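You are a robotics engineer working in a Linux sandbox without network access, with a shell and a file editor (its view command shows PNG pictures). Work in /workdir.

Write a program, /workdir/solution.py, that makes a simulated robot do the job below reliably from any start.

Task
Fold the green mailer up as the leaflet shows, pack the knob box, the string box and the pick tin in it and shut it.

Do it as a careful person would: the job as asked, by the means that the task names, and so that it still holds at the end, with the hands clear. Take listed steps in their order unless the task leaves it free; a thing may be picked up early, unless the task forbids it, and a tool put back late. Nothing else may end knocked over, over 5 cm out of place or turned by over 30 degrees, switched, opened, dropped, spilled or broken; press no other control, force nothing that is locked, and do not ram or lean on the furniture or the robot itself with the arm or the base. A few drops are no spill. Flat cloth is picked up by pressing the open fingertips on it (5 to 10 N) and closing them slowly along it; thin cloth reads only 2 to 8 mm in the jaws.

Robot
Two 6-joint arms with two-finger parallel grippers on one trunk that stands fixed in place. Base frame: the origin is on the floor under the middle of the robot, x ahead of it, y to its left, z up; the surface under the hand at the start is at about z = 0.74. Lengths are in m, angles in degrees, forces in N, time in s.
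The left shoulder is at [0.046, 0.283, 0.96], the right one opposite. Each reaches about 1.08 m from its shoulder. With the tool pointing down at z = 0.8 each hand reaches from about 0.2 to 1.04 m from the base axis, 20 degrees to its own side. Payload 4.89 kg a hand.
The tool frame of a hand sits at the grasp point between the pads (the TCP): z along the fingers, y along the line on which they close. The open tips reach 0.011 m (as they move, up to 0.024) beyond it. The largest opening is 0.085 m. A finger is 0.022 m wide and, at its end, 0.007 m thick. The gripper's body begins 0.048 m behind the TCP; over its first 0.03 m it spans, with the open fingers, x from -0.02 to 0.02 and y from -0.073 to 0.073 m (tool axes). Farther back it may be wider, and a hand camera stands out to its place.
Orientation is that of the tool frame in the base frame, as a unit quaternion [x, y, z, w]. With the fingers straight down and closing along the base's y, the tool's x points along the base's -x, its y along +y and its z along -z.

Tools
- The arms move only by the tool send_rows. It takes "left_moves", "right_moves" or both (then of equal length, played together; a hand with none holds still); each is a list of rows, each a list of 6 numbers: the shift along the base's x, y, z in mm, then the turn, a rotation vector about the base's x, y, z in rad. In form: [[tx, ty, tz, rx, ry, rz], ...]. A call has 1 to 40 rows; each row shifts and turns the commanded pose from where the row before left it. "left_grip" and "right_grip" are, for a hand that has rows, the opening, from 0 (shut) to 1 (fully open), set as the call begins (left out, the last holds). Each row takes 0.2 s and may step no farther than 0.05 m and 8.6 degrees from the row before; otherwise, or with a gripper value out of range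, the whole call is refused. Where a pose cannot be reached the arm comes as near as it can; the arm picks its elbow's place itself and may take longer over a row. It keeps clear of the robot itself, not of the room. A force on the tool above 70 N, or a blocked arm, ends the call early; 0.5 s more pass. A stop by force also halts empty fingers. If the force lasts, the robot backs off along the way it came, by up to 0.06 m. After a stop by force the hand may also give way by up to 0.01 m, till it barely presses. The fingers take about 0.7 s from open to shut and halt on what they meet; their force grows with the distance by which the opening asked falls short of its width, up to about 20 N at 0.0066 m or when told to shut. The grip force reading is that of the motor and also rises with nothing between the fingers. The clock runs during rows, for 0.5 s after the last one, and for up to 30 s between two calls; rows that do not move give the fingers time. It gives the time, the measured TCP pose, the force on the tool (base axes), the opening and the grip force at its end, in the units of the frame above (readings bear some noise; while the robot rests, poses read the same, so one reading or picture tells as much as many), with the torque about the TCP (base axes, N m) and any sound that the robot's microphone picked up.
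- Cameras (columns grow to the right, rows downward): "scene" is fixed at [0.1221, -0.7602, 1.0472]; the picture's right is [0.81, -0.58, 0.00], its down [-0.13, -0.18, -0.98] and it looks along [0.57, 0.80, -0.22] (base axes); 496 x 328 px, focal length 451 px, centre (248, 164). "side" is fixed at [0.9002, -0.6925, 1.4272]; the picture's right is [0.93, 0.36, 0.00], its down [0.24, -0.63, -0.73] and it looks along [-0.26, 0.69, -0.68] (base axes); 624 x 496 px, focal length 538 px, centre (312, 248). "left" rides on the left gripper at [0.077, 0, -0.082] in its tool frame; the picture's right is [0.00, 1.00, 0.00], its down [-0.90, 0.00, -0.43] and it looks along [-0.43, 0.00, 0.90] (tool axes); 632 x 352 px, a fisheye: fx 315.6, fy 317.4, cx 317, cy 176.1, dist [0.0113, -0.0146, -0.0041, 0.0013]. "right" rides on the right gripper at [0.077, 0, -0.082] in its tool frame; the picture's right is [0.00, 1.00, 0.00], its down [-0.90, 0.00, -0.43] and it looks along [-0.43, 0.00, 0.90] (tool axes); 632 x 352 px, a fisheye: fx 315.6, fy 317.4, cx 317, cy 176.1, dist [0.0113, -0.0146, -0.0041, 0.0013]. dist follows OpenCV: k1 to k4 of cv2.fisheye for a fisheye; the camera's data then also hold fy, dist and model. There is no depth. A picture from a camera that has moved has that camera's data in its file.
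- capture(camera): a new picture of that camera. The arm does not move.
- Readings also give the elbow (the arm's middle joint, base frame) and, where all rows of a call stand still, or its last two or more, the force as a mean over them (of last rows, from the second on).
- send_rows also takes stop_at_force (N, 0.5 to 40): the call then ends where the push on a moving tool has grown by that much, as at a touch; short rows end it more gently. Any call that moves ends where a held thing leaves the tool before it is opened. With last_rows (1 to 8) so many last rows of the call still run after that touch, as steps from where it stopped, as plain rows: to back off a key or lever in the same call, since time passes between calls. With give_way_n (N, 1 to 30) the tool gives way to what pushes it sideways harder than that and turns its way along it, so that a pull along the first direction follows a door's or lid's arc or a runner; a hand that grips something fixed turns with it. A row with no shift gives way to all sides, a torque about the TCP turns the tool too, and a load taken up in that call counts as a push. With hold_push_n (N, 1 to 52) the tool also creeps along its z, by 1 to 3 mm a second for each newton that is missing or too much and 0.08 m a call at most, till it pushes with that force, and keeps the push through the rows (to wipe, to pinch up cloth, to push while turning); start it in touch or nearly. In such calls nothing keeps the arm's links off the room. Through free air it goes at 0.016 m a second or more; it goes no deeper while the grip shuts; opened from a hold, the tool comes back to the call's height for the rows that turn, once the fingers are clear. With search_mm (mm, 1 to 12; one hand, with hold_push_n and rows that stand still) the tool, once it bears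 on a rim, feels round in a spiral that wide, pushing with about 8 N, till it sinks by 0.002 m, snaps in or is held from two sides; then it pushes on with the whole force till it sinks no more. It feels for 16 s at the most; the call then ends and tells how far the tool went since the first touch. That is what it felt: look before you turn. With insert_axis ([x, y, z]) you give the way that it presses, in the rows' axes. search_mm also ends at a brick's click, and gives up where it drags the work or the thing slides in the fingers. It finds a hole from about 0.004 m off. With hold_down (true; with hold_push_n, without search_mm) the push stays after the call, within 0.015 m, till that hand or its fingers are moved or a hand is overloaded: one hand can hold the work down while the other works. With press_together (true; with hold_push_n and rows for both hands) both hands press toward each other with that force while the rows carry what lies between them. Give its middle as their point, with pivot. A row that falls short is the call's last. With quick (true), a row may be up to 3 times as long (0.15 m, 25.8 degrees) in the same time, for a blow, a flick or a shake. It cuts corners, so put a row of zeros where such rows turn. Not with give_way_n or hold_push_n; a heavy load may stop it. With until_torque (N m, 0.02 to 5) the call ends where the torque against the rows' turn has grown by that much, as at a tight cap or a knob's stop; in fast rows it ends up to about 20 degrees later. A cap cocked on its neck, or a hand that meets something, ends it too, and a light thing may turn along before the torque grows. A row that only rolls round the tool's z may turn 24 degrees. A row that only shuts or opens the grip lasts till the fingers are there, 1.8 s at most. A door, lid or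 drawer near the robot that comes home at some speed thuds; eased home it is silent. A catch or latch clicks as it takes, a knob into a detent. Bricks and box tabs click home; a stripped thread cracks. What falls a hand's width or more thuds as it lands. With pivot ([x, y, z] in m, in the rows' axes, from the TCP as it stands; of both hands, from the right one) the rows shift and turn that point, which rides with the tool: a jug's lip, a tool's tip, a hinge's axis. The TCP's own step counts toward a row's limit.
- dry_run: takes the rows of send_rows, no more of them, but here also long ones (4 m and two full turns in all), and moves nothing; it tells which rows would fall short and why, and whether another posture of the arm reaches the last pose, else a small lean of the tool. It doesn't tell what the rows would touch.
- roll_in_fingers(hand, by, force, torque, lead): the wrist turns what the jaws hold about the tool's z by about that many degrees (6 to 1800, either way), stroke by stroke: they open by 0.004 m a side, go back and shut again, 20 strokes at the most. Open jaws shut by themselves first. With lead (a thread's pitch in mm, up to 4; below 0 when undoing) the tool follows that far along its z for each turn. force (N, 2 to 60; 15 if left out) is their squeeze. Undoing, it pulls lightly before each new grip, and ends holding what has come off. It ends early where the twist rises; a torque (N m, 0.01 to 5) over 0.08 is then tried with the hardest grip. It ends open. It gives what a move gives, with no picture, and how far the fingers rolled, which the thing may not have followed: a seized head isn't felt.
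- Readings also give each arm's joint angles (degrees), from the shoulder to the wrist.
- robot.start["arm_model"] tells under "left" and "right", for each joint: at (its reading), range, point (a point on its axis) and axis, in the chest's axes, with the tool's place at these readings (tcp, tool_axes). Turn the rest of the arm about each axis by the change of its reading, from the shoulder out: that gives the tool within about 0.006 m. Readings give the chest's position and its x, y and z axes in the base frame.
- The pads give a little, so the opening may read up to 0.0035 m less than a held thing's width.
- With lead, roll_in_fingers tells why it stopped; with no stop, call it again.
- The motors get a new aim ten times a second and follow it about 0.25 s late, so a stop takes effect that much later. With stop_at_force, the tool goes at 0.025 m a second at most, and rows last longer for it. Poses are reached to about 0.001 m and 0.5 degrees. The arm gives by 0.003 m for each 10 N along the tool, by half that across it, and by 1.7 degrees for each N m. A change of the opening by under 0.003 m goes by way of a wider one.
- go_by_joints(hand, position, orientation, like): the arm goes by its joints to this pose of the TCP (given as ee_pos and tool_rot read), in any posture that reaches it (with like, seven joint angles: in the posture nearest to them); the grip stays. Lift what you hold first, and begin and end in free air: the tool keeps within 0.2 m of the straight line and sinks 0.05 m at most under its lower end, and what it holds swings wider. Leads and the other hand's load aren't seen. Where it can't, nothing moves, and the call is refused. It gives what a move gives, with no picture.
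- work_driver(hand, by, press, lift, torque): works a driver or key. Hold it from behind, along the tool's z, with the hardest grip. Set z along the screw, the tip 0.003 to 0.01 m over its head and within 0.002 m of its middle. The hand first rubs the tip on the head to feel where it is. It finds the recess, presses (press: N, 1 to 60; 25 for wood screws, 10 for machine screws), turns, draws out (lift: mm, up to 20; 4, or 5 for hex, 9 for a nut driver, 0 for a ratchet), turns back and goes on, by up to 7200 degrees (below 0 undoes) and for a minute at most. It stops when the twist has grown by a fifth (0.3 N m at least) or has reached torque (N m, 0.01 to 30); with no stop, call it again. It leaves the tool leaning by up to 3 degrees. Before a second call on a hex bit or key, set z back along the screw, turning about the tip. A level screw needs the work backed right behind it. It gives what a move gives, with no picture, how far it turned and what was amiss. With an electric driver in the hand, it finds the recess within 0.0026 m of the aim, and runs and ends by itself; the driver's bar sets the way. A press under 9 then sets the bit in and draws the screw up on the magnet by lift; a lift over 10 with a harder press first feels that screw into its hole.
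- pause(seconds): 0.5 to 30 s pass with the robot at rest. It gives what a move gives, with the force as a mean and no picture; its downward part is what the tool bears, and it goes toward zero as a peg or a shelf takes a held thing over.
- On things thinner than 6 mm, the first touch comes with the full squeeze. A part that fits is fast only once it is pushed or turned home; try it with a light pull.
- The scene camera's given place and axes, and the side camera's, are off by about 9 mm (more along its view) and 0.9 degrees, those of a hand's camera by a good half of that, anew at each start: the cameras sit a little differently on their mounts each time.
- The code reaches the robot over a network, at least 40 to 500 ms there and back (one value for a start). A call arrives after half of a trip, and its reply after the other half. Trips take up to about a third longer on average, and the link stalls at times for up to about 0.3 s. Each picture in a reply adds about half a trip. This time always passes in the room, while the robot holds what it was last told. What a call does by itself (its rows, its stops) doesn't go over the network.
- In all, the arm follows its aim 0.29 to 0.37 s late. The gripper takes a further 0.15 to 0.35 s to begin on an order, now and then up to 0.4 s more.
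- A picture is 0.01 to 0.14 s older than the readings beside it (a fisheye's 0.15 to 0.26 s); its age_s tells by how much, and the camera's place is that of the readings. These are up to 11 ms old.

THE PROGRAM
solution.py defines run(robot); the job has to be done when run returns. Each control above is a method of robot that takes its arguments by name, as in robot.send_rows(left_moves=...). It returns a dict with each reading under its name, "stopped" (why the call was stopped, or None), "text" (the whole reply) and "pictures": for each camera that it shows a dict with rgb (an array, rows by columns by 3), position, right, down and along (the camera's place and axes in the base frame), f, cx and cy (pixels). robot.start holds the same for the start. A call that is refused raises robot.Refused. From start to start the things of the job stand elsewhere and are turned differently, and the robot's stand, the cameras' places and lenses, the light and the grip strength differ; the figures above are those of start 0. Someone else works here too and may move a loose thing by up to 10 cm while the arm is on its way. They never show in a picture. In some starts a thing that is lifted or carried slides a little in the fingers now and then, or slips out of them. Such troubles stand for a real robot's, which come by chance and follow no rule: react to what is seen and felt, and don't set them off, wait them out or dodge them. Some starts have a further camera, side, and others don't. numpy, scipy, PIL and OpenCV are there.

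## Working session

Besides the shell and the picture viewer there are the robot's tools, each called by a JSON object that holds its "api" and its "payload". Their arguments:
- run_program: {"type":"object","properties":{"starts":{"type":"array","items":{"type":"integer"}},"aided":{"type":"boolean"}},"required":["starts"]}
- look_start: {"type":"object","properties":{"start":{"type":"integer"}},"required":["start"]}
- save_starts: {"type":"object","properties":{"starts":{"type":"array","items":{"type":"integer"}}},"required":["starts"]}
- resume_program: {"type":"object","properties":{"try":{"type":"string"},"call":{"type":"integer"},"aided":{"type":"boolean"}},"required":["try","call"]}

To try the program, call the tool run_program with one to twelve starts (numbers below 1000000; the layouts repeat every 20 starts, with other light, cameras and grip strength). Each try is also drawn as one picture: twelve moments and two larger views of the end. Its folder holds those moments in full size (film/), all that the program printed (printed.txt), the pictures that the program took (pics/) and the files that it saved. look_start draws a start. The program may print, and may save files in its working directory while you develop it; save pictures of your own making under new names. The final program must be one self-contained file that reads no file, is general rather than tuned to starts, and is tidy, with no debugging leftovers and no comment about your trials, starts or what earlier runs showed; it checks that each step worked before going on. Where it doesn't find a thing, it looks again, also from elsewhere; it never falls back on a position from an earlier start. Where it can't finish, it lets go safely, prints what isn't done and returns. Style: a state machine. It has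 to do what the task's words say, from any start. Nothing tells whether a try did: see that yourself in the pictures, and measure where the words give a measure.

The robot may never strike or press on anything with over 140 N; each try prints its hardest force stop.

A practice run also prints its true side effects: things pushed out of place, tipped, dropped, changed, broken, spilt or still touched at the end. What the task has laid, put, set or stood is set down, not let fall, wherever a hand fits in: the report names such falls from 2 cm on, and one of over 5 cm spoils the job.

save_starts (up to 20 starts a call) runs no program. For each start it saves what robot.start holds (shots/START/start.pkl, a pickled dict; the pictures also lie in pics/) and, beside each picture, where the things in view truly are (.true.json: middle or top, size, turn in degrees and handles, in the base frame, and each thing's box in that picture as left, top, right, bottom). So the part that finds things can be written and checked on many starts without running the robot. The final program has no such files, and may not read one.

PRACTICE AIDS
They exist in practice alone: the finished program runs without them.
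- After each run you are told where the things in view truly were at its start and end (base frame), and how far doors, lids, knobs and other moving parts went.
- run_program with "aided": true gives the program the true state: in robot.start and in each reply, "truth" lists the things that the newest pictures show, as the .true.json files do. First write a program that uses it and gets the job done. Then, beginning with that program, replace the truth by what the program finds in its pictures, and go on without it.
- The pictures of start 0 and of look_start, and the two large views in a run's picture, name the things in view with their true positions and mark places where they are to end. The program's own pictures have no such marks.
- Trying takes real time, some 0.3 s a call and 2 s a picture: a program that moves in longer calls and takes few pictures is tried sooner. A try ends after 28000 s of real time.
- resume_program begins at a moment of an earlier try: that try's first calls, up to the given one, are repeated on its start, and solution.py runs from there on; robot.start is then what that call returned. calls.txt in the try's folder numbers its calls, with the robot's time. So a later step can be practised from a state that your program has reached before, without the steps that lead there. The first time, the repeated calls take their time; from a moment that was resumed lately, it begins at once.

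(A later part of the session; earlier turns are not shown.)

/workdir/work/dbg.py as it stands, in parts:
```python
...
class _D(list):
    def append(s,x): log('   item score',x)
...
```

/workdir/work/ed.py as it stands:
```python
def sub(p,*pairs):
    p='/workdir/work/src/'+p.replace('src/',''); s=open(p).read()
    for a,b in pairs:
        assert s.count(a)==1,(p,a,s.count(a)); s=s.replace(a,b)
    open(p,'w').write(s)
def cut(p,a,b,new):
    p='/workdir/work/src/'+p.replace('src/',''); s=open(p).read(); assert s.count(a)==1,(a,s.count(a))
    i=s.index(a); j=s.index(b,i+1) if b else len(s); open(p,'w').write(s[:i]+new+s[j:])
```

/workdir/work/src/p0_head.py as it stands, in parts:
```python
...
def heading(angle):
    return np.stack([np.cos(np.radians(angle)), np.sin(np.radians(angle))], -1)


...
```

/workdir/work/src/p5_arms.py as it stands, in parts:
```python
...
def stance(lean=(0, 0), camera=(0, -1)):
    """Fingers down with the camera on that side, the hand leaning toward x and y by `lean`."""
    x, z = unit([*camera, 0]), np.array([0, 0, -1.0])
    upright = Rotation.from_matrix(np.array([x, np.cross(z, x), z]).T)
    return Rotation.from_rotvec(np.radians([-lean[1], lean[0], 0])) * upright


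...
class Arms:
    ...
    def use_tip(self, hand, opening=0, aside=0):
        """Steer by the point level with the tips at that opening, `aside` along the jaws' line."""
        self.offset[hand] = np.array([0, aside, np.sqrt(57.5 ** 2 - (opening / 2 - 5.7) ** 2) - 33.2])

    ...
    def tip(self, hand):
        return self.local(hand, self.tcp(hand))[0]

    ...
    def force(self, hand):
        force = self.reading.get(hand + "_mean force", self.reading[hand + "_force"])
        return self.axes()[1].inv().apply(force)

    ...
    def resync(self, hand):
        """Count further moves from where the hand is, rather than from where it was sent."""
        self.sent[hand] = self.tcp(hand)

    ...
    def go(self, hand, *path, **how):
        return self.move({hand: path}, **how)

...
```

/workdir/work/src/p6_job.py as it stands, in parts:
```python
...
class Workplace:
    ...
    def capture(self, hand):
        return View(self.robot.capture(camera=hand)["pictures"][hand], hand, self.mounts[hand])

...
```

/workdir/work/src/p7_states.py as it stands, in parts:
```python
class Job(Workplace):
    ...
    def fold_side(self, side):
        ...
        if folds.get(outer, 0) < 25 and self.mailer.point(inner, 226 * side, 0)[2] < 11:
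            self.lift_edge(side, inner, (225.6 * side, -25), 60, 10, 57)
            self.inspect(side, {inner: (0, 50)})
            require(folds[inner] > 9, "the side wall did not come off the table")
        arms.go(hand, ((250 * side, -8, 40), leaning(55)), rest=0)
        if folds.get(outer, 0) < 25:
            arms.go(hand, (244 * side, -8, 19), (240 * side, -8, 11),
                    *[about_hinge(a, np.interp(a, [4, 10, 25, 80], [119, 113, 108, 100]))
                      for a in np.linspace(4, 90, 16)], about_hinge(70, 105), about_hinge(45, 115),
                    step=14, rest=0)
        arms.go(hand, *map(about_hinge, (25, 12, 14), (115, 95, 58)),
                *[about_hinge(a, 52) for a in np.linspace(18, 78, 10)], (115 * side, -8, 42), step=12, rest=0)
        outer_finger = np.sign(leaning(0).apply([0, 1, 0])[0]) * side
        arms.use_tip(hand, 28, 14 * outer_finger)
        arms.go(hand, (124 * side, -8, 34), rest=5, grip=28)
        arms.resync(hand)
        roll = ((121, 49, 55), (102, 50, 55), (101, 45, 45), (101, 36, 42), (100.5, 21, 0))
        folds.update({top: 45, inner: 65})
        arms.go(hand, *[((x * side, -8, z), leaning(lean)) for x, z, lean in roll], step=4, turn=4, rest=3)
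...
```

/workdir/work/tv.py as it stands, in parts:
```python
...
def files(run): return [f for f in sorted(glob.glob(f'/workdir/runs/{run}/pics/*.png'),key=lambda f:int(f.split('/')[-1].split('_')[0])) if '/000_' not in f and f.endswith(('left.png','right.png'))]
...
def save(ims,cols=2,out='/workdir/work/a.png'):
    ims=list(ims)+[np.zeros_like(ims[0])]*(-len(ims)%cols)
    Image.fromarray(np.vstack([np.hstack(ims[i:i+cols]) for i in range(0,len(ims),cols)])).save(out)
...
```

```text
truly, at the end (base frame, m): green mailer middle [0.497, -0.209, 0.741], turned -85.0 degrees; knob box middle [0.501, -0.207, 0.754], turned 8.0 degrees; green mailer inside top [0.501, -0.209, 0.743], turned -85.0 degrees; string box middle [0.504, -0.255, 0.752], turned -177.0 degrees; pick tin middle [0.498, -0.163, 0.751], turned -170.0 degrees; green mailer right wall top middle [0.505, -0.304, 0.802], turned to 93.3 degrees (shut 90.0, open 0.0); green mailer left wall top middle [0.489, -0.114, 0.803], turned to 88.2 degrees (shut 90.0, open 0.0); green mailer right front ear middle [0.476, -0.306, 0.771], turned to 89.4 degrees (shut 90.0, open 0.0); green mailer right outer wall middle [0.506, -0.307, 0.772], turned to 89.6 degrees (shut 90.0, open 0.0); green mailer left front ear middle [0.459, -0.117, 0.771], turned to 89.4 degrees (shut 90.0, open 0.0); green mailer left outer wall middle [0.488, -0.111, 0.772], turned to 89.5 degrees (shut 90.0, open 0.0); green mailer right lid wing middle [0.506, -0.296, 0.778], turned to 90.1 degrees (shut 90.0, open 0.0); green mailer right inner wall middle [0.505, -0.3, 0.772], turned to 86.0 degrees (shut 90.0, open 0.0); green mailer left lid wing middle [0.491, -0.123, 0.778], turned to 90.7 degrees (shut 90.0, open 0.0);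 green mailer left inner wall middle [0.489, -0.118, 0.773], turned to 91.1 degrees (shut 90.0, open 0.0); green mailer right back ear middle [0.533, -0.301, 0.77], turned to 89.5 degrees (shut 90.0, open 0.0)
truly, parts that move: green mailer tuck flap turns from 90 (shut) to 0 (open) degrees: -0 at the start, -0 to 118.1 on the way, 88.4 at the end; green mailer lid turns from 90 (shut) to 0 (open) degrees: -0 at the start, -9.3 to 91.3 on the way, 91.1 at the end; green mailer right lid wing turns from 90 (shut) to 0 (open) degrees: 0 at the start, 0 to 168.6 on the way, 90.1 at the end; green mailer left lid wing turns from 90 (shut) to 0 (open) degrees: 0 at the start, 0 to 169.6 on the way, 90.7 at the end; green mailer back wall turns from 90 (shut) to 0 (open) degrees: -0 at the start, -0.1 to 156.7 on the way, 91.2 at the end; green mailer right outer wall turns from 90 (shut) to 0 (open) degrees: -0 at the start, -0.2 to 90 on the way, 89.6 at the end; green mailer right back ear turns from 90 (shut) to 0 (open) degrees: 0 at the start, -56.5 to 164.5 on the way, 89.5 at the end; green mailer right wall top turns from 90 (shut) to 0 (open) degrees: -0 at the start, -0.4 to 98.2 on the way, 93.3 at the end
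The mailer is folded, packed and shut.

start 1010: the program ran to its end; ended at 1117 s after 494 calls; force stops 0; side effects: none; picture: runs/050_start1010/film.png
truly, at the start (base frame, m): green mailer middle [0.556, -0.23, 0.741], turned -81.0 degrees; knob box middle [0.591, 0.124, 0.751], turned -76.0 degrees; green mailer inside top [0.56, -0.23, 0.743], turned -81.0 degrees; string box middle [0.722, 0.016, 0.749], turned -145.0 degrees; pick tin middle [0.748, 0.111, 0.748], turned -124.0 degrees; thumbwheel middle [0.69, 0.21, 0.765], turned -90.0 degrees; tailpiece middle [0.56, 0.22, 0.746], turned -93.0 degrees; thumbwheel middle [0.73, 0.21, 0.765], turned -90.0 degrees; saddle bridge middle [0.56, 0.283, 0.747], turned -87.0 degrees; dome knob middle [0.66, 0.283, 0.749], turned -90.0 degrees; green mailer front wall middle [0.475, -0.243, 0.741], turned to 0.0 degrees (shut 90.0, open 0.0); thumbwheel block middle [0.73, 0.21, 0.754], turned -90.0 degrees; switch tip middle [0.77, 0.21, 0.763], turned -90.0 degrees; dome knob middle [0.718, 0.283, 0.749], turned -90.0 degrees; green mailer right front ear middle [0.494, -0.359, 0.741], turned to -0.0 degrees (shut 90.0, open 0.0); green mailer right outer wall middle [0.576, -0.358, 0.741], turned to -0.0 degrees (shut 90.0, open 0.0)
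truly, at the end (base frame, m): green mailer middle [0.475, -0.218, 0.741], turned -85.0 degrees; knob box middle [0.483, -0.212, 0.754], turned 5.0 degrees; green mailer inside top [0.479, -0.217, 0.743], turned -85.0 degrees; string box middle [0.485, -0.261, 0.752], turned -179.0 degrees; pick tin middle [0.477, -0.17, 0.751], turned 4.0 degrees; green mailer right wall top middle [0.483, -0.312, 0.803], turned to 90.2 degrees (shut 90.0, open 0.0); green mailer left wall top middle [0.468, -0.123, 0.803], turned to 86.4 degrees (shut 90.0, open 0.0); green mailer right front ear middle [0.454, -0.315, 0.771], turned to 89.4 degrees (shut 90.0, open 0.0); green mailer right outer wall middle [0.484, -0.316, 0.772], turned to 89.5 degrees (shut 90.0, open 0.0); green mailer left front ear middle [0.438, -0.125, 0.771], turned to 89.9 degrees (shut 90.0, open 0.0); green mailer left outer wall middle [0.467, -0.119, 0.772], turned to 89.6 degrees (shut 90.0, open 0.0); green mailer right lid wing middle [0.483, -0.303, 0.779], turned to 92.4 degrees (shut 90.0, open 0.0); green mailer right inner wall middle [0.483, -0.309, 0.773], turned to 89.1 degrees (shut 90.0, open 0.0); green mailer left lid wing middle [0.469, -0.131, 0.779], turned to 89.4 degrees (shut 90.0, open 0.0); green mailer left inner wall middle [0.468, -0.126, 0.773], turned to 92.9 degrees (shut 90.0, open 0.0); green mailer right back ear middle [0.511, -0.31, 0.77], turned to 89.5 degrees (shut 90.0, open 0.0)
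truly, parts that move: green mailer front wall turns from 90 (shut) to 0 (open) degrees: 0 at the start, 0 to 158.2 on the way, 89.1 at the end; green mailer right front ear turns from 90 (shut) to 0 (open) degrees: -0 at the start, -68.2 to 168.1 on the way, 89.4 at the end; green mailer right outer wall turns from 90 (shut) to 0 (open) degrees: -0 at the start, -0.2 to 90.4 on the way, 89.5 at the end; green mailer left front ear turns from 90 (shut) to 0 (open) degrees: -0 at the start, -68.2 to 169.1 on the way, 89.9 at the end; green mailer left inner wall turns from 90 (shut) to 0 (open) degrees: -0 at the start, -0 to 111.2 on the way, 92.9 at the end; green mailer right wall top turns from 90 (shut) to 0 (open) degrees: -0 at the start, -0.3 to 99 on the way, 90.2 at the end; green mailer right inner wall turns from 90 (shut) to 0 (open) degrees: -0 at the start, -0 to 110.5 on the way, 89.1 at the end; green mailer right back ear turns from 90 (shut) to 0 (open) degrees: 0 at the start, -54.6 to 168.9 on the way, 89.5 at the end
The mailer is folded, packed and shut.

start 1013: the program ran to its end; ended at 1235 s after 560 calls; force stops 0; side effects: none; picture: runs/050_start1013/film.png
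truly, at the start (base frame, m): green mailer middle [0.719, -0.035, 0.741], turned 131.0 degrees; knob box middle [0.537, 0.198, 0.751], turned -47.0 degrees; green mailer inside top [0.716, -0.038, 0.743], turned 131.0 degrees; string box middle [0.666, 0.298, 0.749], turned -81.0 degrees; pick tin middle [0.825, 0.222, 0.748], turned 112.0 degrees; green mailer lid middle [0.597, -0.143, 0.741], turned to -0.0 degrees (shut 90.0, open 0.0); green mailer right lid wing middle [0.525, -0.06, 0.741], turned to 0.0 degrees (shut 90.0, open 0.0); tailpiece middle [0.66, 0.37, 0.746], turned -93.0 degrees; green mailer tuck flap middle [0.539, -0.193, 0.741], turned to -0.0 degrees (shut 90.0, open 0.0); green mailer back wall middle [0.657, -0.09, 0.741], turned to -0.0 degrees (shut 90.0, open 0.0); green mailer right back ear middle [0.581, 0.0, 0.741], turned to 0.0 degrees (shut 90.0, open 0.0); saddle bridge middle [0.66, 0.433, 0.747], turned -87.0 degrees; green mailer left lid wing middle [0.669, -0.225, 0.741], turned to 0.0 degrees (shut 90.0, open 0.0); thumbwheel middle [0.79, 0.36, 0.765], turned -90.0 degrees; green mailer right inner wall middle [0.59, 0.112, 0.741], turned to -0.0 degrees (shut 90.0, open 0.0); green mailer left back ear middle [0.736, -0.177, 0.741], turned to 0.0 degrees (shut 90.0, open 0.0)
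truly, at the end (base frame, m): green mailer middle [0.491, -0.067, 0.741], turned -86.0 degrees; knob box middle [0.496, -0.061, 0.754], turned 5.0 degrees; green mailer inside top [0.495, -0.066, 0.743], turned -86.0 degrees; string box middle [0.497, -0.111, 0.752], turned 3.0 degrees; pick tin middle [0.494, -0.018, 0.751], turned -175.0 degrees; green mailer right wall top middle [0.498, -0.162, 0.803], turned to 88.8 degrees (shut 90.0, open 0.0); green mailer left wall top middle [0.484, 0.028, 0.803], turned to 87.0 degrees (shut 90.0, open 0.0); green mailer right front ear middle [0.468, -0.164, 0.771], turned to 89.4 degrees (shut 90.0, open 0.0); green mailer right outer wall middle [0.498, -0.165, 0.772], turned to 89.5 degrees (shut 90.0, open 0.0); green mailer left front ear middle [0.455, 0.026, 0.771], turned to 89.6 degrees (shut 90.0, open 0.0); green mailer left outer wall middle [0.484, 0.032, 0.772], turned to 89.6 degrees (shut 90.0, open 0.0); green mailer right inner wall middle [0.497, -0.158, 0.773], turned to 90.5 degrees (shut 90.0, open 0.0); green mailer right lid wing middle [0.498, -0.152, 0.778], turned to 94.7 degrees (shut 90.0, open 0.0); green mailer left inner wall middle [0.484, 0.025, 0.773], turned to 92.3 degrees (shut 90.0, open 0.0); green mailer left lid wing middle [0.486, 0.019, 0.778], turned to 92.4 degrees (shut 90.0, open 0.0); green mailer right back ear middle [0.526, -0.159, 0.77], turned to 89.5 degrees (shut 90.0, open 0.0)
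truly, parts that move: green mailer lid turns from 90 (shut) to 0 (open) degrees: -0 at the start, -9.8 to 91.4 on the way, 91.3 at the end; green mailer right lid wing turns from 90 (shut) to 0 (open) degrees: 0 at the start, -0.1 to 168.8 on the way, 94.7 at the end; green mailer tuck flap turns from 90 (shut) to 0 (open) degrees: -0 at the start, -0 to 119.3 on the way, 88.3 at the end; green mailer back wall turns from 90 (shut) to 0 (open) degrees: -0 at the start, -0.1 to 156.8 on the way, 91.2 at the end; green mailer right back ear turns from 90 (shut) to 0 (open) degrees: 0 at the start, -56.8 to 167.6 on the way, 89.5 at the end; green mailer left lid wing turns from 90 (shut) to 0 (open) degrees: 0 at the start, 0 to 163.1 on the way, 92.4 at the end; green mailer right inner wall turns from 90 (shut) to 0 (open) degrees: -0 at the start, -0 to 110.6 on the way, 90.5 at the end; green mailer left back ear turns from 90 (shut) to 0 (open) degrees: 0 at the start, -56.8 to 171.6 on the way, 89.9 at the end
Could not pack the string box: the string box left the fingers.
The mailer is folded, packed and shut.

start 1015: the program ran to its end; ended at 1119 s after 527 calls; force stops 0; side effects: none; picture: runs/050_start1015/film.png
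truly, at the start (base frame, m): green mailer middle [0.66, -0.165, 0.741], turned -125.0 degrees; knob box middle [0.577, 0.1, 0.751], turned -138.0 degrees; green mailer inside top [0.663, -0.168, 0.743], turned -125.0 degrees; string box middle [0.686, 0.131, 0.749], turned 0.0 degrees; pick tin middle [0.834, 0.12, 0.748], turned 91.0 degrees; green mailer right back ear middle [0.657, -0.308, 0.741], turned to 0.0 degrees (shut 90.0, open 0.0); green mailer right wall top middle [0.565, -0.298, 0.741], turned to -0.0 degrees (shut 90.0, open 0.0); green mailer right inner wall middle [0.546, -0.325, 0.741], turned to -0.0 degrees (shut 90.0, open 0.0); green mailer right outer wall middle [0.585, -0.27, 0.741], turned to -0.0 degrees (shut 90.0, open 0.0); green mailer right lid wing middle [0.729, -0.349, 0.741], turned to 0.0 degrees (shut 90.0, open 0.0); tailpiece middle [0.66, 0.27, 0.746], turned -93.0 degrees; green mailer right front ear middle [0.526, -0.214, 0.741], turned to -0.0 degrees (shut 90.0, open 0.0); green mailer back wall middle [0.727, -0.213, 0.741], turned to -0.0 degrees (shut 90.0, open 0.0); green mailer lid middle [0.792, -0.26, 0.741], turned to -0.0 degrees (shut 90.0, open 0.0); saddle bridge middle [0.66, 0.333, 0.747], turned -87.0 degrees; thumbwheel middle [0.79, 0.26, 0.765], turned -90.0 degrees
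truly, at the end (base frame, m): green mailer middle [0.496, -0.16, 0.741], turned -78.0 degrees; knob box middle [0.5, -0.154, 0.754], turned -171.0 degrees; green mailer inside top [0.5, -0.16, 0.743], turned -78.0 degrees; string box middle [0.512, -0.203, 0.752], turned 10.0 degrees; pick tin middle [0.494, -0.112, 0.751], turned -171.0 degrees; green mailer right wall top middle [0.515, -0.254, 0.803], turned to 88.5 degrees (shut 90.0, open 0.0); green mailer left wall top middle [0.477, -0.067, 0.803], turned to 89.2 degrees (shut 90.0, open 0.0); green mailer right front ear middle [0.486, -0.259, 0.771], turned to 89.4 degrees (shut 90.0, open 0.0); green mailer right outer wall middle [0.516, -0.257, 0.772], turned to 89.5 degrees (shut 90.0, open 0.0); green mailer right inner wall middle [0.514, -0.25, 0.773], turned to 90.8 degrees (shut 90.0, open 0.0); green mailer right lid wing middle [0.514, -0.243, 0.778], turned to 95.3 degrees (shut 90.0, open 0.0); green mailer left front ear middle [0.448, -0.073, 0.771], turned to 89.8 degrees (shut 90.0, open 0.0); green mailer left outer wall middle [0.476, -0.064, 0.772], turned to 89.6 degrees (shut 90.0, open 0.0); green mailer left inner wall middle [0.477, -0.071, 0.773], turned to 90.1 degrees (shut 90.0, open 0.0); green mailer left lid wing middle [0.479, -0.076, 0.778], turned to 92.1 degrees (shut 90.0, open 0.0); green mailer right back ear middle [0.543, -0.248, 0.77], turned to 89.5 degrees (shut 90.0, open 0.0)
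truly, parts that move: green mailer right back ear turns from 90 (shut) to 0 (open) degrees: 0 at the start, -59.8 to 166.6 on the way, 89.5 at the end; green mailer right wall top turns from 90 (shut) to 0 (open) degrees: -0 at the start, -0.3 to 99.1 on the way, 88.5 at the end; green mailer right inner wall turns from 90 (shut) to 0 (open) degrees: -0 at the start, -0 to 110.6 on the way, 90.8 at the end; green mailer right outer wall turns from 90 (shut) to 0 (open) degrees: -0 at the start, -0.2 to 90.4 on the way, 89.5 at the end; green mailer right lid wing turns from 90 (shut) to 0 (open) degrees: 0 at the start, 0 to 169.3 on the way, 95.3 at the end; green mailer right front ear turns from 90 (shut) to 0 (open) degrees: -0 at the start, -67.1 to 166.1 on the way, 89.4 at the end; green mailer back wall turns from 90 (shut) to 0 (open) degrees: -0 at the start, -0.1 to 157.6 on the way, 91.3 at the end; green mailer lid turns from 90 (shut) to 0 (open) degrees: -0 at the start, -11.1 to 91 on the way, 90.9 at the end
Could not pack the pick tin: the pick tin left the fingers.
The mailer is folded, packed and shut.

start 1018: the program ran to its end; ended at 1170 s after 526 calls; force stops 0; side effects: none; picture: runs/050_start1018/film.png
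truly, at the start (base frame, m): green mailer middle [0.546, -0.188, 0.741], turned 44.0 degrees; knob box middle [0.504, 0.175, 0.751], turned -87.0 degrees; green mailer inside top [0.544, -0.185, 0.743], turned 44.0 degrees; string box middle [0.65, 0.091, 0.749], turned -112.0 degrees; pick tin middle [0.75, 0.121, 0.748], turned 137.0 degrees; tailpiece middle [0.61, 0.32, 0.746], turned -93.0 degrees; thumbwheel middle [0.74, 0.31, 0.765], turned -90.0 degrees; green mailer back wall middle [0.489, -0.129, 0.741], turned to -0.0 degrees (shut 90.0, open 0.0); thumbwheel middle [0.78, 0.31, 0.765], turned -90.0 degrees; green mailer front wall middle [0.603, -0.247, 0.741], turned to 0.0 degrees (shut 90.0, open 0.0); green mailer left outer wall middle [0.454, -0.278, 0.741], turned to -0.0 degrees (shut 90.0, open 0.0); saddle bridge middle [0.61, 0.383, 0.747], turned -87.0 degrees; green mailer left back ear middle [0.406, -0.212, 0.741], turned to 0.0 degrees (shut 90.0, open 0.0); green mailer left front ear middle [0.518, -0.328, 0.741], turned to -0.0 degrees (shut 90.0, open 0.0); thumbwheel block middle [0.78, 0.31, 0.754], turned -90.0 degrees; green mailer left wall top middle [0.43, -0.301, 0.741], turned to -0.0 degrees (shut 90.0, open 0.0)
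truly, at the end (base frame, m): green mailer middle [0.491, -0.135, 0.741], turned -83.0 degrees; knob box middle [0.497, -0.127, 0.754], turned 6.0 degrees; green mailer inside top [0.495, -0.134, 0.743], turned -83.0 degrees; string box middle [0.503, -0.179, 0.752], turned -175.0 degrees; pick tin middle [0.493, -0.085, 0.751], turned -174.0 degrees; green mailer right wall top middle [0.502, -0.229, 0.802], turned to 91.5 degrees (shut 90.0, open 0.0); green mailer left wall top middle [0.48, -0.04, 0.803], turned to 88.1 degrees (shut 90.0, open 0.0); green mailer right front ear middle [0.473, -0.233, 0.771], turned to 89.4 degrees (shut 90.0, open 0.0); green mailer right outer wall middle [0.503, -0.232, 0.772], turned to 89.5 degrees (shut 90.0, open 0.0); green mailer right inner wall middle [0.502, -0.225, 0.773], turned to 87.8 degrees (shut 90.0, open 0.0); green mailer right lid wing middle [0.502, -0.22, 0.778], turned to 92.5 degrees (shut 90.0, open 0.0); green mailer left front ear middle [0.45, -0.044, 0.771], turned to 89.4 degrees (shut 90.0, open 0.0); green mailer left outer wall middle [0.479, -0.037, 0.772], turned to 89.5 degrees (shut 90.0, open 0.0); green mailer left inner wall middle [0.48, -0.044, 0.773], turned to 91.2 degrees (shut 90.0, open 0.0); green mailer left lid wing middle [0.482, -0.049, 0.778], turned to 91.2 degrees (shut 90.0, open 0.0); green mailer right back ear middle [0.53, -0.226, 0.77], turned to 89.5 degrees (shut 90.0, open 0.0)
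truly, parts that move: green mailer back wall turns from 90 (shut) to 0 (open) degrees: -0 at the start, -0.1 to 155.9 on the way, 91.2 at the end; green mailer front wall turns from 90 (shut) to 0 (open) degrees: 0 at the start, 0 to 158.5 on the way, 89.2 at the end; green mailer left outer wall turns from 90 (shut) to 0 (open) degrees: -0 at the start, -0.5 to 90.4 on the way, 89.5 at the end; green mailer left back ear turns from 90 (shut) to 0 (open) degrees: 0 at the start, -53.4 to 164.3 on the way, 89.5 at the end; green mailer left front ear turns from 90 (shut) to 0 (open) degrees: -0 at the start, -69.3 to 166.3 on the way, 89.4 at the end; green mailer left wall top turns from 90 (shut) to 0 (open) degrees: -0 at the start, -0.3 to 98.1 on the way, 88.1 at the end; green mailer right outer wall turns from 90 (shut) to 0 (open) degrees: -0 at the start, -0.2 to 90.4 on the way, 89.5 at the end; green mailer lid turns from 90 (shut) to 0 (open) degrees: -0 at the start, -8.4 to 91.4 on the way, 91.3 at the end
The mailer is folded, packed and shut.

start 1019: the program ran to its end; ended at 1214 s after 513 calls; force stops 0; side effects: none; picture: runs/050_start1019/film.png
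truly, at the start (base frame, m): green mailer middle [0.629, -0.132, 0.741], turned 126.0 degrees; knob box middle [0.427, 0.125, 0.751], turned -171.0 degrees; green mailer inside top [0.626, -0.135, 0.743], turned 126.0 degrees; string box middle [0.616, 0.179, 0.749], turned 9.0 degrees; pick tin middle [0.78, 0.157, 0.748], turned -86.0 degrees; saddle bridge middle [0.61, 0.333, 0.747], turned -87.0 degrees; tailpiece middle [0.61, 0.27, 0.746], turned -93.0 degrees; dome knob middle [0.71, 0.333, 0.749], turned -90.0 degrees; thumbwheel middle [0.74, 0.26, 0.765], turned -90.0 degrees; green mailer back wall middle [0.562, -0.18, 0.741], turned to -0.0 degrees (shut 90.0, open 0.0); green mailer left back ear middle [0.632, -0.275, 0.741], turned to 0.0 degrees (shut 90.0, open 0.0); green mailer lid middle [0.497, -0.227, 0.741], turned to -0.0 degrees (shut 90.0, open 0.0); green mailer left lid wing middle [0.56, -0.316, 0.741], turned to 0.0 degrees (shut 90.0, open 0.0); thumbwheel middle [0.78, 0.26, 0.765], turned -90.0 degrees; green mailer left outer wall middle [0.704, -0.237, 0.741], turned to -0.0 degrees (shut 90.0, open 0.0); dome knob middle [0.768, 0.333, 0.749], turned -90.0 degrees
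truly, at the end (base frame, m): green mailer middle [0.498, -0.15, 0.741], turned -88.0 degrees; knob box middle [0.505, -0.146, 0.754], turned -178.0 degrees; green mailer inside top [0.502, -0.15, 0.743], turned -88.0 degrees; string box middle [0.506, -0.194, 0.752], turned 0.0 degrees; pick tin middle [0.505, -0.104, 0.751], turned 2.0 degrees; green mailer right wall top middle [0.502, -0.245, 0.803], turned to 86.3 degrees (shut 90.0, open 0.0); green mailer left wall top middle [0.494, -0.055, 0.803], turned to 82.0 degrees (shut 90.0, open 0.0); green mailer right front ear middle [0.473, -0.247, 0.771], turned to 89.4 degrees (shut 90.0, open 0.0); green mailer right outer wall middle [0.503, -0.249, 0.772], turned to 89.6 degrees (shut 90.0, open 0.0); green mailer right inner wall middle [0.502, -0.242, 0.773], turned to 93.0 degrees (shut 90.0, open 0.0); green mailer right lid wing middle [0.503, -0.236, 0.778], turned to 92.2 degrees (shut 90.0, open 0.0); green mailer left front ear middle [0.465, -0.057, 0.771], turned to 90.0 degrees (shut 90.0, open 0.0); green mailer left outer wall middle [0.494, -0.052, 0.772], turned to 89.6 degrees (shut 90.0, open 0.0); green mailer left inner wall middle [0.494, -0.059, 0.774], turned to 97.3 degrees (shut 90.0, open 0.0); green mailer left lid wing middle [0.496, -0.064, 0.778], turned to 92.0 degrees (shut 90.0, open 0.0); green mailer right back ear middle [0.531, -0.244, 0.77], turned to 89.5 degrees (shut 90.0, open 0.0)
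truly, parts that move: green mailer back wall turns from 90 (shut) to 0 (open) degrees: -0 at the start, -0.1 to 158.3 on the way, 91.2 at the end; green mailer left back ear turns from 90 (shut) to 0 (open) degrees: 0 at the start, -63.2 to 165.1 on the way, 89.8 at the end; green mailer lid turns from 90 (shut) to 0 (open) degrees: -0 at the start, -12.3 to 91.2 on the way, 91.2 at the end; green mailer left lid wing turns from 90 (shut) to 0 (open) degrees: 0 at the start, -0.1 to 170.1 on the way, 92 at the end; green mailer left outer wall turns from 90 (shut) to 0 (open) degrees: -0 at the start, -0.2 to 90.5 on the way, 89.6 at the end; green mailer left wall top turns from 90 (shut) to 0 (open) degrees: -0 at the start, -0.3 to 99 on the way, 82 at the end; green mailer tuck flap turns from 90 (shut) to 0 (open) degrees: -0 at the start, -0 to 115.5 on the way, 88.4 at the end; green mailer right inner wall turns from 90 (shut) to 0 (open) degrees: -0 at the start, -0 to 111.1 on the way, 93 at the end
The mailer is folded, packed and shut.

start 1012: the program ran to its end; ended at 1114 s after 521 calls; force stops 0; side effects: none; picture: runs/050_start1012/film.png
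truly, at the start (base frame, m): green mailer middle [0.691, -0.154, 0.741], turned 108.0 degrees; knob box middle [0.805, 0.001, 0.751], turned 170.0 degrees; green mailer inside top [0.687, -0.155, 0.743], turned 108.0 degrees; string box middle [0.387, 0.073, 0.749], turned 78.0 degrees; pick tin middle [0.778, 0.086, 0.748], turned 147.0 degrees; green mailer left inner wall middle [0.752, -0.34, 0.741], turned to -0.0 degrees (shut 90.0, open 0.0); green mailer left wall top middle [0.742, -0.309, 0.741], turned to -0.0 degrees (shut 90.0, open 0.0); green mailer left outer wall middle [0.731, -0.276, 0.741], turned to -0.0 degrees (shut 90.0, open 0.0); green mailer left back ear middle [0.651, -0.291, 0.741], turned to 0.0 degrees (shut 90.0, open 0.0); tailpiece middle [0.61, 0.27, 0.746], turned -93.0 degrees; thumbwheel middle [0.74, 0.26, 0.765], turned -90.0 degrees; saddle bridge middle [0.61, 0.333, 0.747], turned -87.0 degrees; green mailer left lid wing middle [0.571, -0.309, 0.741], turned to 0.0 degrees (shut 90.0, open 0.0); green mailer left front ear middle [0.804, -0.24, 0.741], turned to -0.0 degrees (shut 90.0, open 0.0); dome knob middle [0.71, 0.333, 0.749], turned -90.0 degrees; thumbwheel middle [0.78, 0.26, 0.765], turned -90.0 degrees
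truly, at the end (base frame, m): green mailer middle [0.496, -0.154, 0.741], turned -87.0 degrees; knob box middle [0.502, -0.148, 0.754], turned -178.0 degrees; green mailer inside top [0.5, -0.154, 0.743], turned -87.0 degrees; string box middle [0.503, -0.197, 0.752], turned -180.0 degrees; pick tin middle [0.501, -0.105, 0.751], turned -178.0 degrees; green mailer right wall top middle [0.501, -0.249, 0.803], turned to 88.5 degrees (shut 90.0, open 0.0); green mailer left wall top middle [0.491, -0.059, 0.803], turned to 86.4 degrees (shut 90.0, open 0.0); green mailer right front ear middle [0.47, -0.251, 0.772], turned to 89.4 degrees (shut 90.0, open 0.0); green mailer right outer wall middle [0.501, -0.253, 0.772], turned to 89.5 degrees (shut 90.0, open 0.0); green mailer right lid wing middle [0.501, -0.24, 0.778], turned to 92.1 degrees (shut 90.0, open 0.0); green mailer right inner wall middle [0.501, -0.245, 0.773], turned to 90.8 degrees (shut 90.0, open 0.0); green mailer left front ear middle [0.461, -0.061, 0.772], turned to 89.9 degrees (shut 90.0, open 0.0); green mailer left outer wall middle [0.491, -0.056, 0.772], turned to 89.6 degrees (shut 90.0, open 0.0); green mailer left inner wall middle [0.491, -0.063, 0.773], turned to 92.9 degrees (shut 90.0, open 0.0); green mailer left lid wing middle [0.493, -0.067, 0.778], turned to 90.4 degrees (shut 90.0, open 0.0); green mailer right back ear middle [0.529, -0.248, 0.77], turned to 89.5 degrees (shut 90.0, open 0.0)
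truly, parts that move: green mailer left inner wall turns from 90 (shut) to 0 (open) degrees: -0 at the start, -0 to 110 on the way, 92.9 at the end; green mailer left wall top turns from 90 (shut) to 0 (open) degrees: -0 at the start, -0.2 to 98.2 on the way, 86.4 at the end; green mailer left outer wall turns from 90 (shut) to 0 (open) degrees: -0 at the start, -0.2 to 90.5 on the way, 89.6 at the end; green mailer left back ear turns from 90 (shut) to 0 (open) degrees: 0 at the start, -67.2 to 168.4 on the way, 89.7 at the end; green mailer left lid wing turns from 90 (shut) to 0 (open) degrees: 0 at the start, -0.1 to 160.8 on the way, 90.4 at the end; green mailer left front ear turns from 90 (shut) to 0 (open) degrees: -0 at the start, -68.2 to 170.7 on the way, 89.9 at the end; green mailer tuck flap turns from 90 (shut) to 0 (open) degrees: -0 at the start, -0 to 118.2 on the way, 88.3 at the end; green mailer lid turns from 90 (shut) to 0 (open) degrees: -0 at the start, -14.6 to 91.4 on the way, 91.1 at the end
The mailer is folded, packed and shut.
```

```bash
cd /workdir/work; cp ../solution.py bak/final_050.py; ls ../runs/050_start1006 ../runs/050_start1006/film | head -30 | tr '\n' ' '; cat > t4.py <<'E'
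from tv import *
import sys
ims=[]
for d in sorted(glob.glob(f'/workdir/runs/{sys.argv[1]}_*')):
    f=files(d.split('/')[-1])[-1]; im=np.array(Image.open(f).convert('RGB'))[30:250,330:630].copy()
    cv2.putText(im,d.split('start')[-1],(4,16),0,0.55,(255,0,0),2); ims.append(im)
save(ims,4)
E
python t4.py 050; grep -c -i click ../runs/050_start*/calls.txt | head -3; sed -n 1,3p ../runs/050_start1006/calls.txt | cut -c1-200
```

```text
../runs/050_start1006: calls.txt film film.png pics printed.txt solution.py  ../runs/050_start1006/film: 00_0s.png 01_44s.png 02_87s.png 03_139s.png 04_201s.png 05_280s.png 06_350s.png 07_492s.png 08_677s.png 09_835s.png 10_984s.png 11_1098s.png ../runs/050_start1000/calls.txt:0
../runs/050_start1004/calls.txt:0
../runs/050_start1005/calls.txt:0
1 1.8 s send_rows
2 4.3 s send_rows
3 4.4 s capture
```

View /workdir/work/a.png

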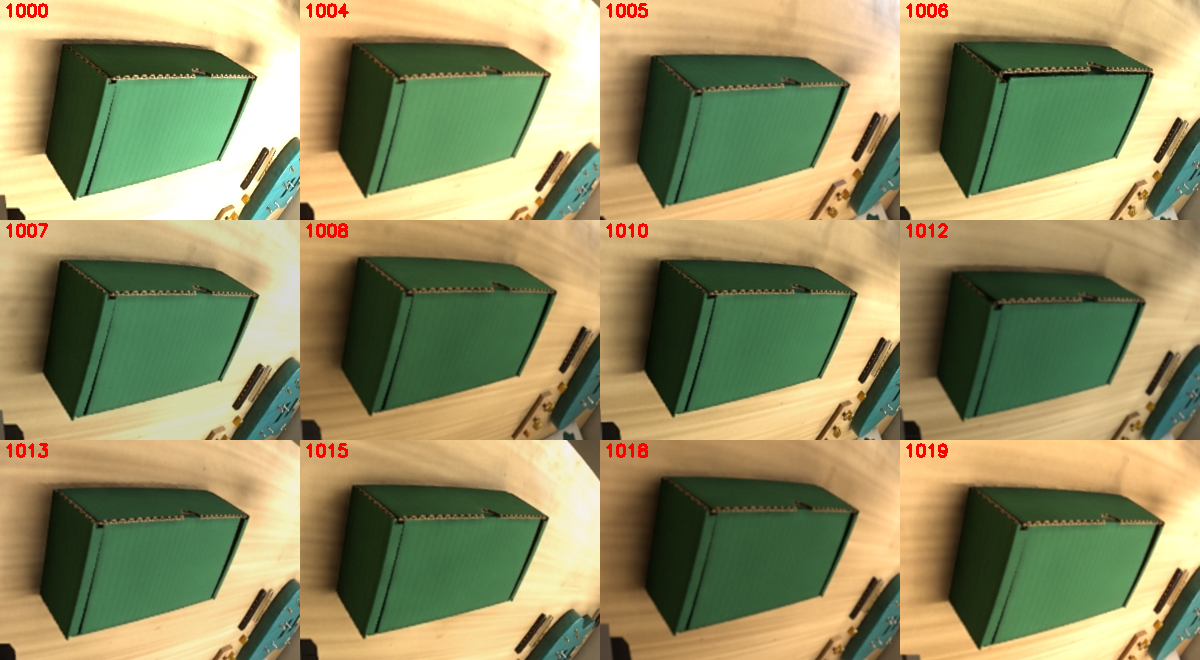

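View /workdir/runs/050_start1006/film.png

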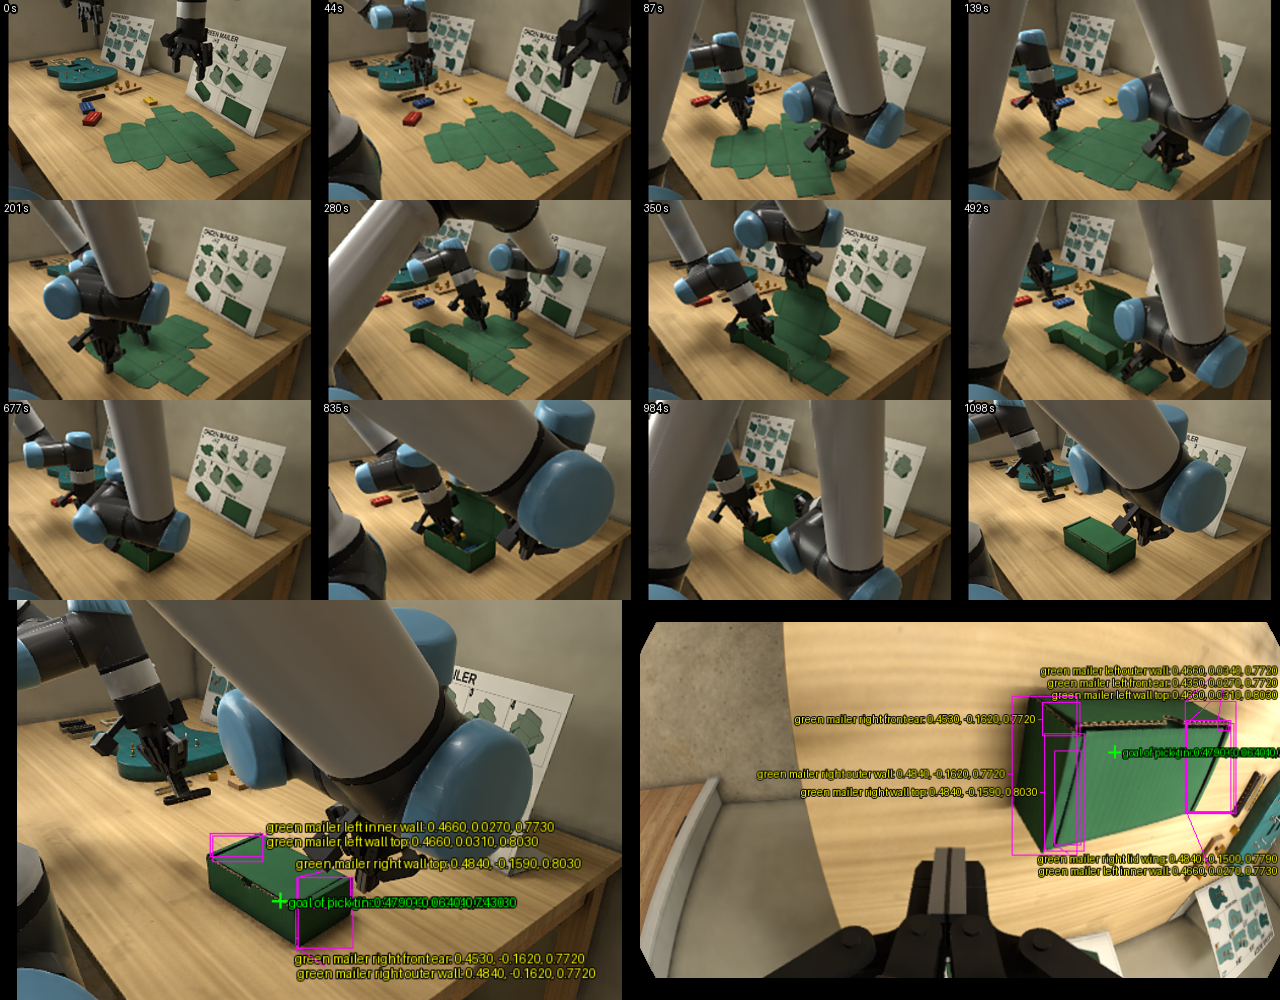

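```bash
cd /workdir/work; grep -A14 "passed its limit" ../runs/049_start202/log.txt | grep "PIC\|SEE\|==" | cut -c1-200 | head -5; grep "==.*right side" ../runs/049_start202/log.txt; cat > x1.py <<'E'
def experiment(job,robot):
    arms=job.arms; side=1; hand='right'
    def leaning(angle): return Rotation.from_euler("y", angle * side, degrees=True) * stance((0, -10))
    def about_hinge(angle, radius):
        x, z = (98.3, 1.5) + radius * heading(angle)
        return (x * side, -8, z), leaning(55)
    arms.reading=robot.start; arms.use_tip(hand); arms.resync(hand)
    for a,r in ((45,115),(25,115),(12,95),(12.5,85),(13,75),(14,58)):
        try: arms.go(hand,about_hinge(a,r),step=6,rest=3)
        except StepFailed as e: print(e)
        q=robot.capture(camera='scene'); robot.capture(camera='right')
        print(a,r,arms.tip(hand),arms.force(hand),arms.force('left'),[(t['name'][13:],t['now']) for t in q['truth'] if 'right' in t['name'] and 'wall' in t['name']])
E
n=$(grep "==.*right side wall 0" ../runs/049_start202/log.txt | cut -d' ' -f2); python mk.py --resume 049_start202 $n --extra x1.py
```

```text
== 287 578s lock the right side wall 1
288 PIC right rI=28.9
  SEE 288 r [0.79, 0.79, 0.77] [ 2.6 -0.7  0.4] rFE=84(90) LID=-3(0) rO=17
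289 PIC right
  SEE 289 r [0.79, 0.78, 0.78] [ 2.  -0.7  0.2] rFE=81(90) LID=-3(0)
== 237 484s lock the right side wall 0
== 287 578s lock the right side wall 1
```

{"api": "resume_program", "payload": {"try": "049_start202", "call": 282, "aided": true}}

```text
start 202: the program ran to its end; ended at 581 s after 18 calls; force stops 0; side effects: parts box is still touched; parts box right inner is still touched; picture: runs/051_start202/film.png
truly, at the start (base frame, m): green mailer middle [0.721, -0.076, 0.741], turned 75.0 degrees; knob box middle [0.962, -0.126, 0.751], turned -82.0 degrees; green mailer inside top [0.717, -0.074, 0.743], turned 75.0 degrees; string box middle [0.679, 0.175, 0.749], turned 74.0 degrees; pick tin middle [0.913, 0.027, 0.748], turned -16.0 degrees; green mailer right lid wing middle [0.592, 0.072, 0.741], turned to 0.0 degrees (shut 90.0, open 0.0); green mailer right back ear middle [0.673, 0.059, 0.741], turned to 0.0 degrees (shut 90.0, open 0.0); green mailer tuck flap middle [0.49, -0.014, 0.741], turned to -0.0 degrees (shut 90.0, open 0.0); green mailer left lid wing middle [0.536, -0.139, 0.741], turned to 0.0 degrees (shut 90.0, open 0.0); green mailer left back ear middle [0.613, -0.168, 0.741], turned to 0.0 degrees (shut 90.0, open 0.0); green mailer lid middle [0.564, -0.033, 0.741], turned to -0.0 degrees (shut 90.0, open 0.0); green mailer left wall top middle [0.679, -0.233, 0.741], turned to -0.0 degrees (shut 90.0, open 0.0); green mailer left inner wall middle [0.67, -0.265, 0.741], turned to -0.0 degrees (shut 90.0, open 0.0); green mailer left outer wall middle [0.687, -0.2, 0.741], turned to -0.0 degrees (shut 90.0, open 0.0); green mailer right inner wall middle [0.772, 0.114, 0.741],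 turned to -0.0 degrees (shut 90.0, open 0.0); green mailer right wall top middle [0.763, 0.082, 0.741], turned to -0.0 degrees (shut 90.0, open 0.0)
truly, at the end (base frame, m): green mailer middle [0.514, -0.132, 0.741], turned -83.0 degrees; knob box middle [0.86, -0.071, 0.751], turned -81.0 degrees; green mailer inside top [0.518, -0.132, 0.743], turned -83.0 degrees; string box middle [0.679, 0.175, 0.749], turned 74.0 degrees; pick tin middle [0.913, 0.027, 0.748], turned -16.0 degrees; green mailer right wall top middle [0.532, -0.286, 0.773], turned to 3.2 degrees (shut 90.0, open 0.0); green mailer right inner wall middle [0.534, -0.302, 0.801], turned to 32.2 degrees (shut 90.0, open 0.0); green mailer front wall middle [0.463, -0.138, 0.772], turned to 89.7 degrees (shut 90.0, open 0.0); green mailer right outer wall middle [0.529, -0.257, 0.756], turned to 28.7 degrees (shut 90.0, open 0.0); green mailer left front ear middle [0.475, -0.041, 0.771], turned to 89.7 degrees (shut 90.0, open 0.0); green mailer left back ear middle [0.533, -0.034, 0.771], turned to 87.5 degrees (shut 90.0, open 0.0); green mailer back wall middle [0.566, -0.126, 0.772], turned to 89.0 degrees (shut 90.0, open 0.0); green mailer right front ear middle [0.496, -0.23, 0.771], turned to 89.6 degrees (shut 90.0, open 0.0); green mailer right back ear middle [0.554, -0.224, 0.771], turned to 87.1 degrees (shut 90.0, open 0.0); green mailer left outer wall middle [0.5, -0.004, 0.742], turned to 1.0 degrees (shut 90.0, open 0.0); green mailer lid middle [0.567, -0.126, 0.852], turned to 0.3 degrees (shut 90.0, open 0.0)
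truly, parts that move: green mailer right lid wing turns from 90 (shut) to 0 (open) degrees: 0 at the start, -0.1 to 0.6 on the way, 0.5 at the end; green mailer right back ear turns from 90 (shut) to 0 (open) degrees: 0 at the start, -67.3 to 165.4 on the way, 87.1 at the end; green mailer tuck flap turns from 90 (shut) to 0 (open) degrees: -0 at the start, -0 to 89.8 on the way, 47.4 at the end; green mailer left lid wing turns from 90 (shut) to 0 (open) degrees: 0 at the start, -0.1 to 0.4 on the way, 0 at the end; green mailer left back ear turns from 90 (shut) to 0 (open) degrees: 0 at the start, -67.3 to 165 on the way, 87.5 at the end; green mailer lid turns from 90 (shut) to 0 (open) degrees: -0 at the start, -15 to 9.7 on the way, 0.3 at the end; green mailer left wall top turns from 90 (shut) to 0 (open) degrees: -0 at the start, -0.2 to 2 on the way, 0.7 at the end; green mailer left inner wall turns from 90 (shut) to 0 (open) degrees: -0 at the start, -0 to 0.3 on the way, 0.1 at the end
45 115 [180.1  -7.7  83.1] [ 0.3 -0.3 -0. ] [-4.3 -1.1 34.7] [('right inner wall', 28.0), ('right wall top', 2.5), ('right outer wall', 34.7)]
25 115 [202.3  -8.8  49.2] [1.7 0.6 0.9] [-4.2 -1.  34.8] [('right inner wall', 36.5), ('right wall top', 5.1), ('right outer wall', 10.7)]
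12 95 [203.3  -6.2  30.3] [32.4 -2.9 31.4] [-10.2  -2.   35.9] [('right inner wall', 47.3), ('right wall top', -2.0), ('right outer wall', -0.1)]
12.5 85 [180.1  -8.3  19. ] [1.3 0.3 0.4] [-10.8  -2.5  36. ] [('right inner wall', 30.6), ('right wall top', 2.2), ('right outer wall', 11.1)]
13 75 [172.7  -9.   17.6] [3.1 0.7 1.2] [-10.3  -2.6  36. ] [('right inner wall', 40.2), ('right wall top', 5.6), ('right outer wall', 10.0)]
14 58 [153.9  -9.4  15.3] [ 0.2  0.  -0.2] [-9.9 -2.5 36. ] [('right wall top', 3.2), ('right inner wall', 32.2), ('right outer wall', 28.7)]
```

```bash
cd /workdir/work; sed -i 's/for a,r in ((45,115).*/for a,r in ((36,135),(15,138),(6,110),(8,80),(12,58),(18,52)):/; s/robot.capture(camera=.right.)/pass/' x1.py; python mk.py --resume 049_start202 237 --extra x1.py
```

```text
(no output)
```

{"api": "resume_program", "payload": {"try": "049_start202", "call": 282, "aided": true}}

```text
start 202: the program ran to its end; ended at 582 s after 12 calls; force stops 0; side effects: parts box is still touched; parts box right inner is still touched; picture: runs/052_start202/film.png
truly, at the start (base frame, m): green mailer middle [0.721, -0.076, 0.741], turned 75.0 degrees; knob box middle [0.962, -0.126, 0.751], turned -82.0 degrees; green mailer inside top [0.717, -0.074, 0.743], turned 75.0 degrees; string box middle [0.679, 0.175, 0.749], turned 74.0 degrees; pick tin middle [0.913, 0.027, 0.748], turned -16.0 degrees; green mailer right lid wing middle [0.592, 0.072, 0.741], turned to 0.0 degrees (shut 90.0, open 0.0); green mailer right back ear middle [0.673, 0.059, 0.741], turned to 0.0 degrees (shut 90.0, open 0.0); green mailer tuck flap middle [0.49, -0.014, 0.741], turned to -0.0 degrees (shut 90.0, open 0.0); green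 mailer left lid wing middle [0.536, -0.139, 0.741], turned to 0.0 degrees (shut 90.0, open 0.0); green mailer left back ear middle [0.613, -0.168, 0.741], turned to 0.0 degrees (shut 90.0, open 0.0); green mailer lid middle [0.564, -0.033, 0.741], turned to -0.0 degrees (shut 90.0, open 0.0); green mailer left wall top middle [0.679, -0.233, 0.741], turned to -0.0 degrees (shut 90.0, open 0.0); green mailer left inner wall middle [0.67, -0.265, 0.741], turned to -0.0 degrees (shut 90.0, open 0.0); green mailer left outer wall middle [0.687, -0.2, 0.741], turned to -0.0 degrees (shut 90.0, open 0.0); green mailer right inner wall middle [0.772, 0.114, 0.741], turned to -0.0 degrees (shut 90.0, open 0.0); green mailer right wall top middle [0.763, 0.082, 0.741], turned to -0.0 degrees (shut 90.0, open 0.0)
truly, at the end (base frame, m): green mailer middle [0.515, -0.138, 0.741], turned -84.0 degrees; knob box middle [0.86, -0.071, 0.751], turned -81.0 degrees; string box middle [0.679, 0.175, 0.749], turned 74.0 degrees; pick tin middle [0.913, 0.027, 0.748], turned -16.0 degrees; green mailer right wall top middle [0.53, -0.286, 0.781], turned to 2.5 degrees (shut 90.0, open 0.0); green mailer right inner wall middle [0.532, -0.3, 0.81], turned to 28.0 degrees (shut 90.0, open 0.0); green mailer right outer wall middle [0.527, -0.26, 0.76], turned to 37.4 degrees (shut 90.0, open 0.0); green mailer front wall middle [0.463, -0.143, 0.772], turned to 89.8 degrees (shut 90.0, open 0.0); green mailer left front ear middle [0.476, -0.046, 0.771], turned to 89.9 degrees (shut 90.0, open 0.0); green mailer left back ear middle [0.534, -0.039, 0.771], turned to 87.7 degrees (shut 90.0, open 0.0); green mailer right front ear middle [0.496, -0.235, 0.771], turned to 89.6 degrees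 (shut 90.0, open 0.0); green mailer back wall middle [0.566, -0.132, 0.772], turned to 89.0 degrees (shut 90.0, open 0.0); green mailer right back ear middle [0.554, -0.23, 0.771], turned to 87.1 degrees (shut 90.0, open 0.0); green mailer left outer wall middle [0.501, -0.009, 0.742], turned to 0.1 degrees (shut 90.0, open 0.0); green mailer lid middle [0.567, -0.132, 0.852], turned to 0.3 degrees (shut 90.0, open 0.0); green mailer right lid wing middle [0.579, -0.241, 0.853], turned to 0.5 degrees (shut 90.0, open 0.0)
truly, parts that move: green mailer right lid wing turns from 90 (shut) to 0 (open) degrees: 0 at the start, 0 to 0.5 on the way, 0.5 at the end; green mailer right back ear turns from 90 (shut) to 0 (open) degrees: 0 at the start, 0 to 87.1 on the way, 87.1 at the end; green mailer tuck flap turns from 90 (shut) to 0 (open) degrees: -0 at the start, -0 to -0 on the way, -0 at the end; green mailer left lid wing turns from 90 (shut) to 0 (open) degrees: 0 at the start, 0 to 0 on the way, 0 at the end; green mailer left back ear turns from 90 (shut) to 0 (open) degrees: 0 at the start, 0 to 87.7 on the way, 87.7 at the end; green mailer lid turns from 90 (shut) to 0 (open) degrees: -0 at the start, -0 to 0.3 on the way, 0.3 at the end; green mailer left wall top turns from 90 (shut) to 0 (open) degrees: -0 at the start, -0 to 1.1 on the way, 1.1 at the end; green mailer left inner wall turns from 90 (shut) to 0 (open) degrees: -0 at the start, -0 to -0 on the way, -0 at the end
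36 135 [208.3  -9.8  79.9] [ 0.2 -0.3  0.1] [-4.4 -1.1 34.6] [('right inner wall', 25.0), ('right wall top', 1.3), ('right outer wall', 27.3)]
15 138 [232.2  -7.9  36.7] [ 0.1  0.3 -0.2] [-4.2 -0.9 34.6] [('right inner wall', 25.0), ('right wall top', 1.3), ('right outer wall', 27.3)]
6 110 [207.6  -7.9  12. ] [ 0.1  0.1 -0.3] [-4.  -1.2 34.6] [('right inner wall', 25.0), ('right wall top', 1.3), ('right outer wall', 27.3)]
8 80 [178.4  -7.2  10.3] [-0.1  0.3  0.1] [-3.8 -0.8 34.5] [('right inner wall', 25.0), ('right wall top', 1.3), ('right outer wall', 27.3)]
12 58 [155.4  -8.3  11.4] [ 0.   0.  -0.1] [-3.8 -1.1 34.5] [('right wall top', 2.2), ('right inner wall', 27.2), ('right outer wall', 33.3)]
18 52 [147.6  -8.1  16.6] [ 0.1  0.  -0.1] [-3.8 -0.6 34.5] [('right wall top', 2.5), ('right inner wall', 28.0), ('right outer wall', 37.4)]
```

```bash
cd /workdir/work; for d in ../runs/04[89]_*; do grep "shut[0-9]*/settle" $d/log.txt | tail -1 | sed 's/^[^(]*//' | cut -c1-110; done | head -20; cat > e1.py <<'E'
from ed import *
sub('p7_states.py',
('''for a in np.linspace(4, 90, 16)], about_hinge(70, 105), about_hinge(45, 115),
                    step=14, rest=0)
        arms.go(hand, *map(about_hinge, (25, 12, 14), (115, 95, 58)),''','''for a in np.linspace(4, 90, 16)],
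                    *map(about_hinge, (70, 47, 36), (105, 117, 135)), step=14, rest=0)
        arms.go(hand, *map(about_hinge, (15, 7, 9.5, 13), (138, 110, 80, 58)),'''))
E
python e1.py
```

```text
(no output)
```

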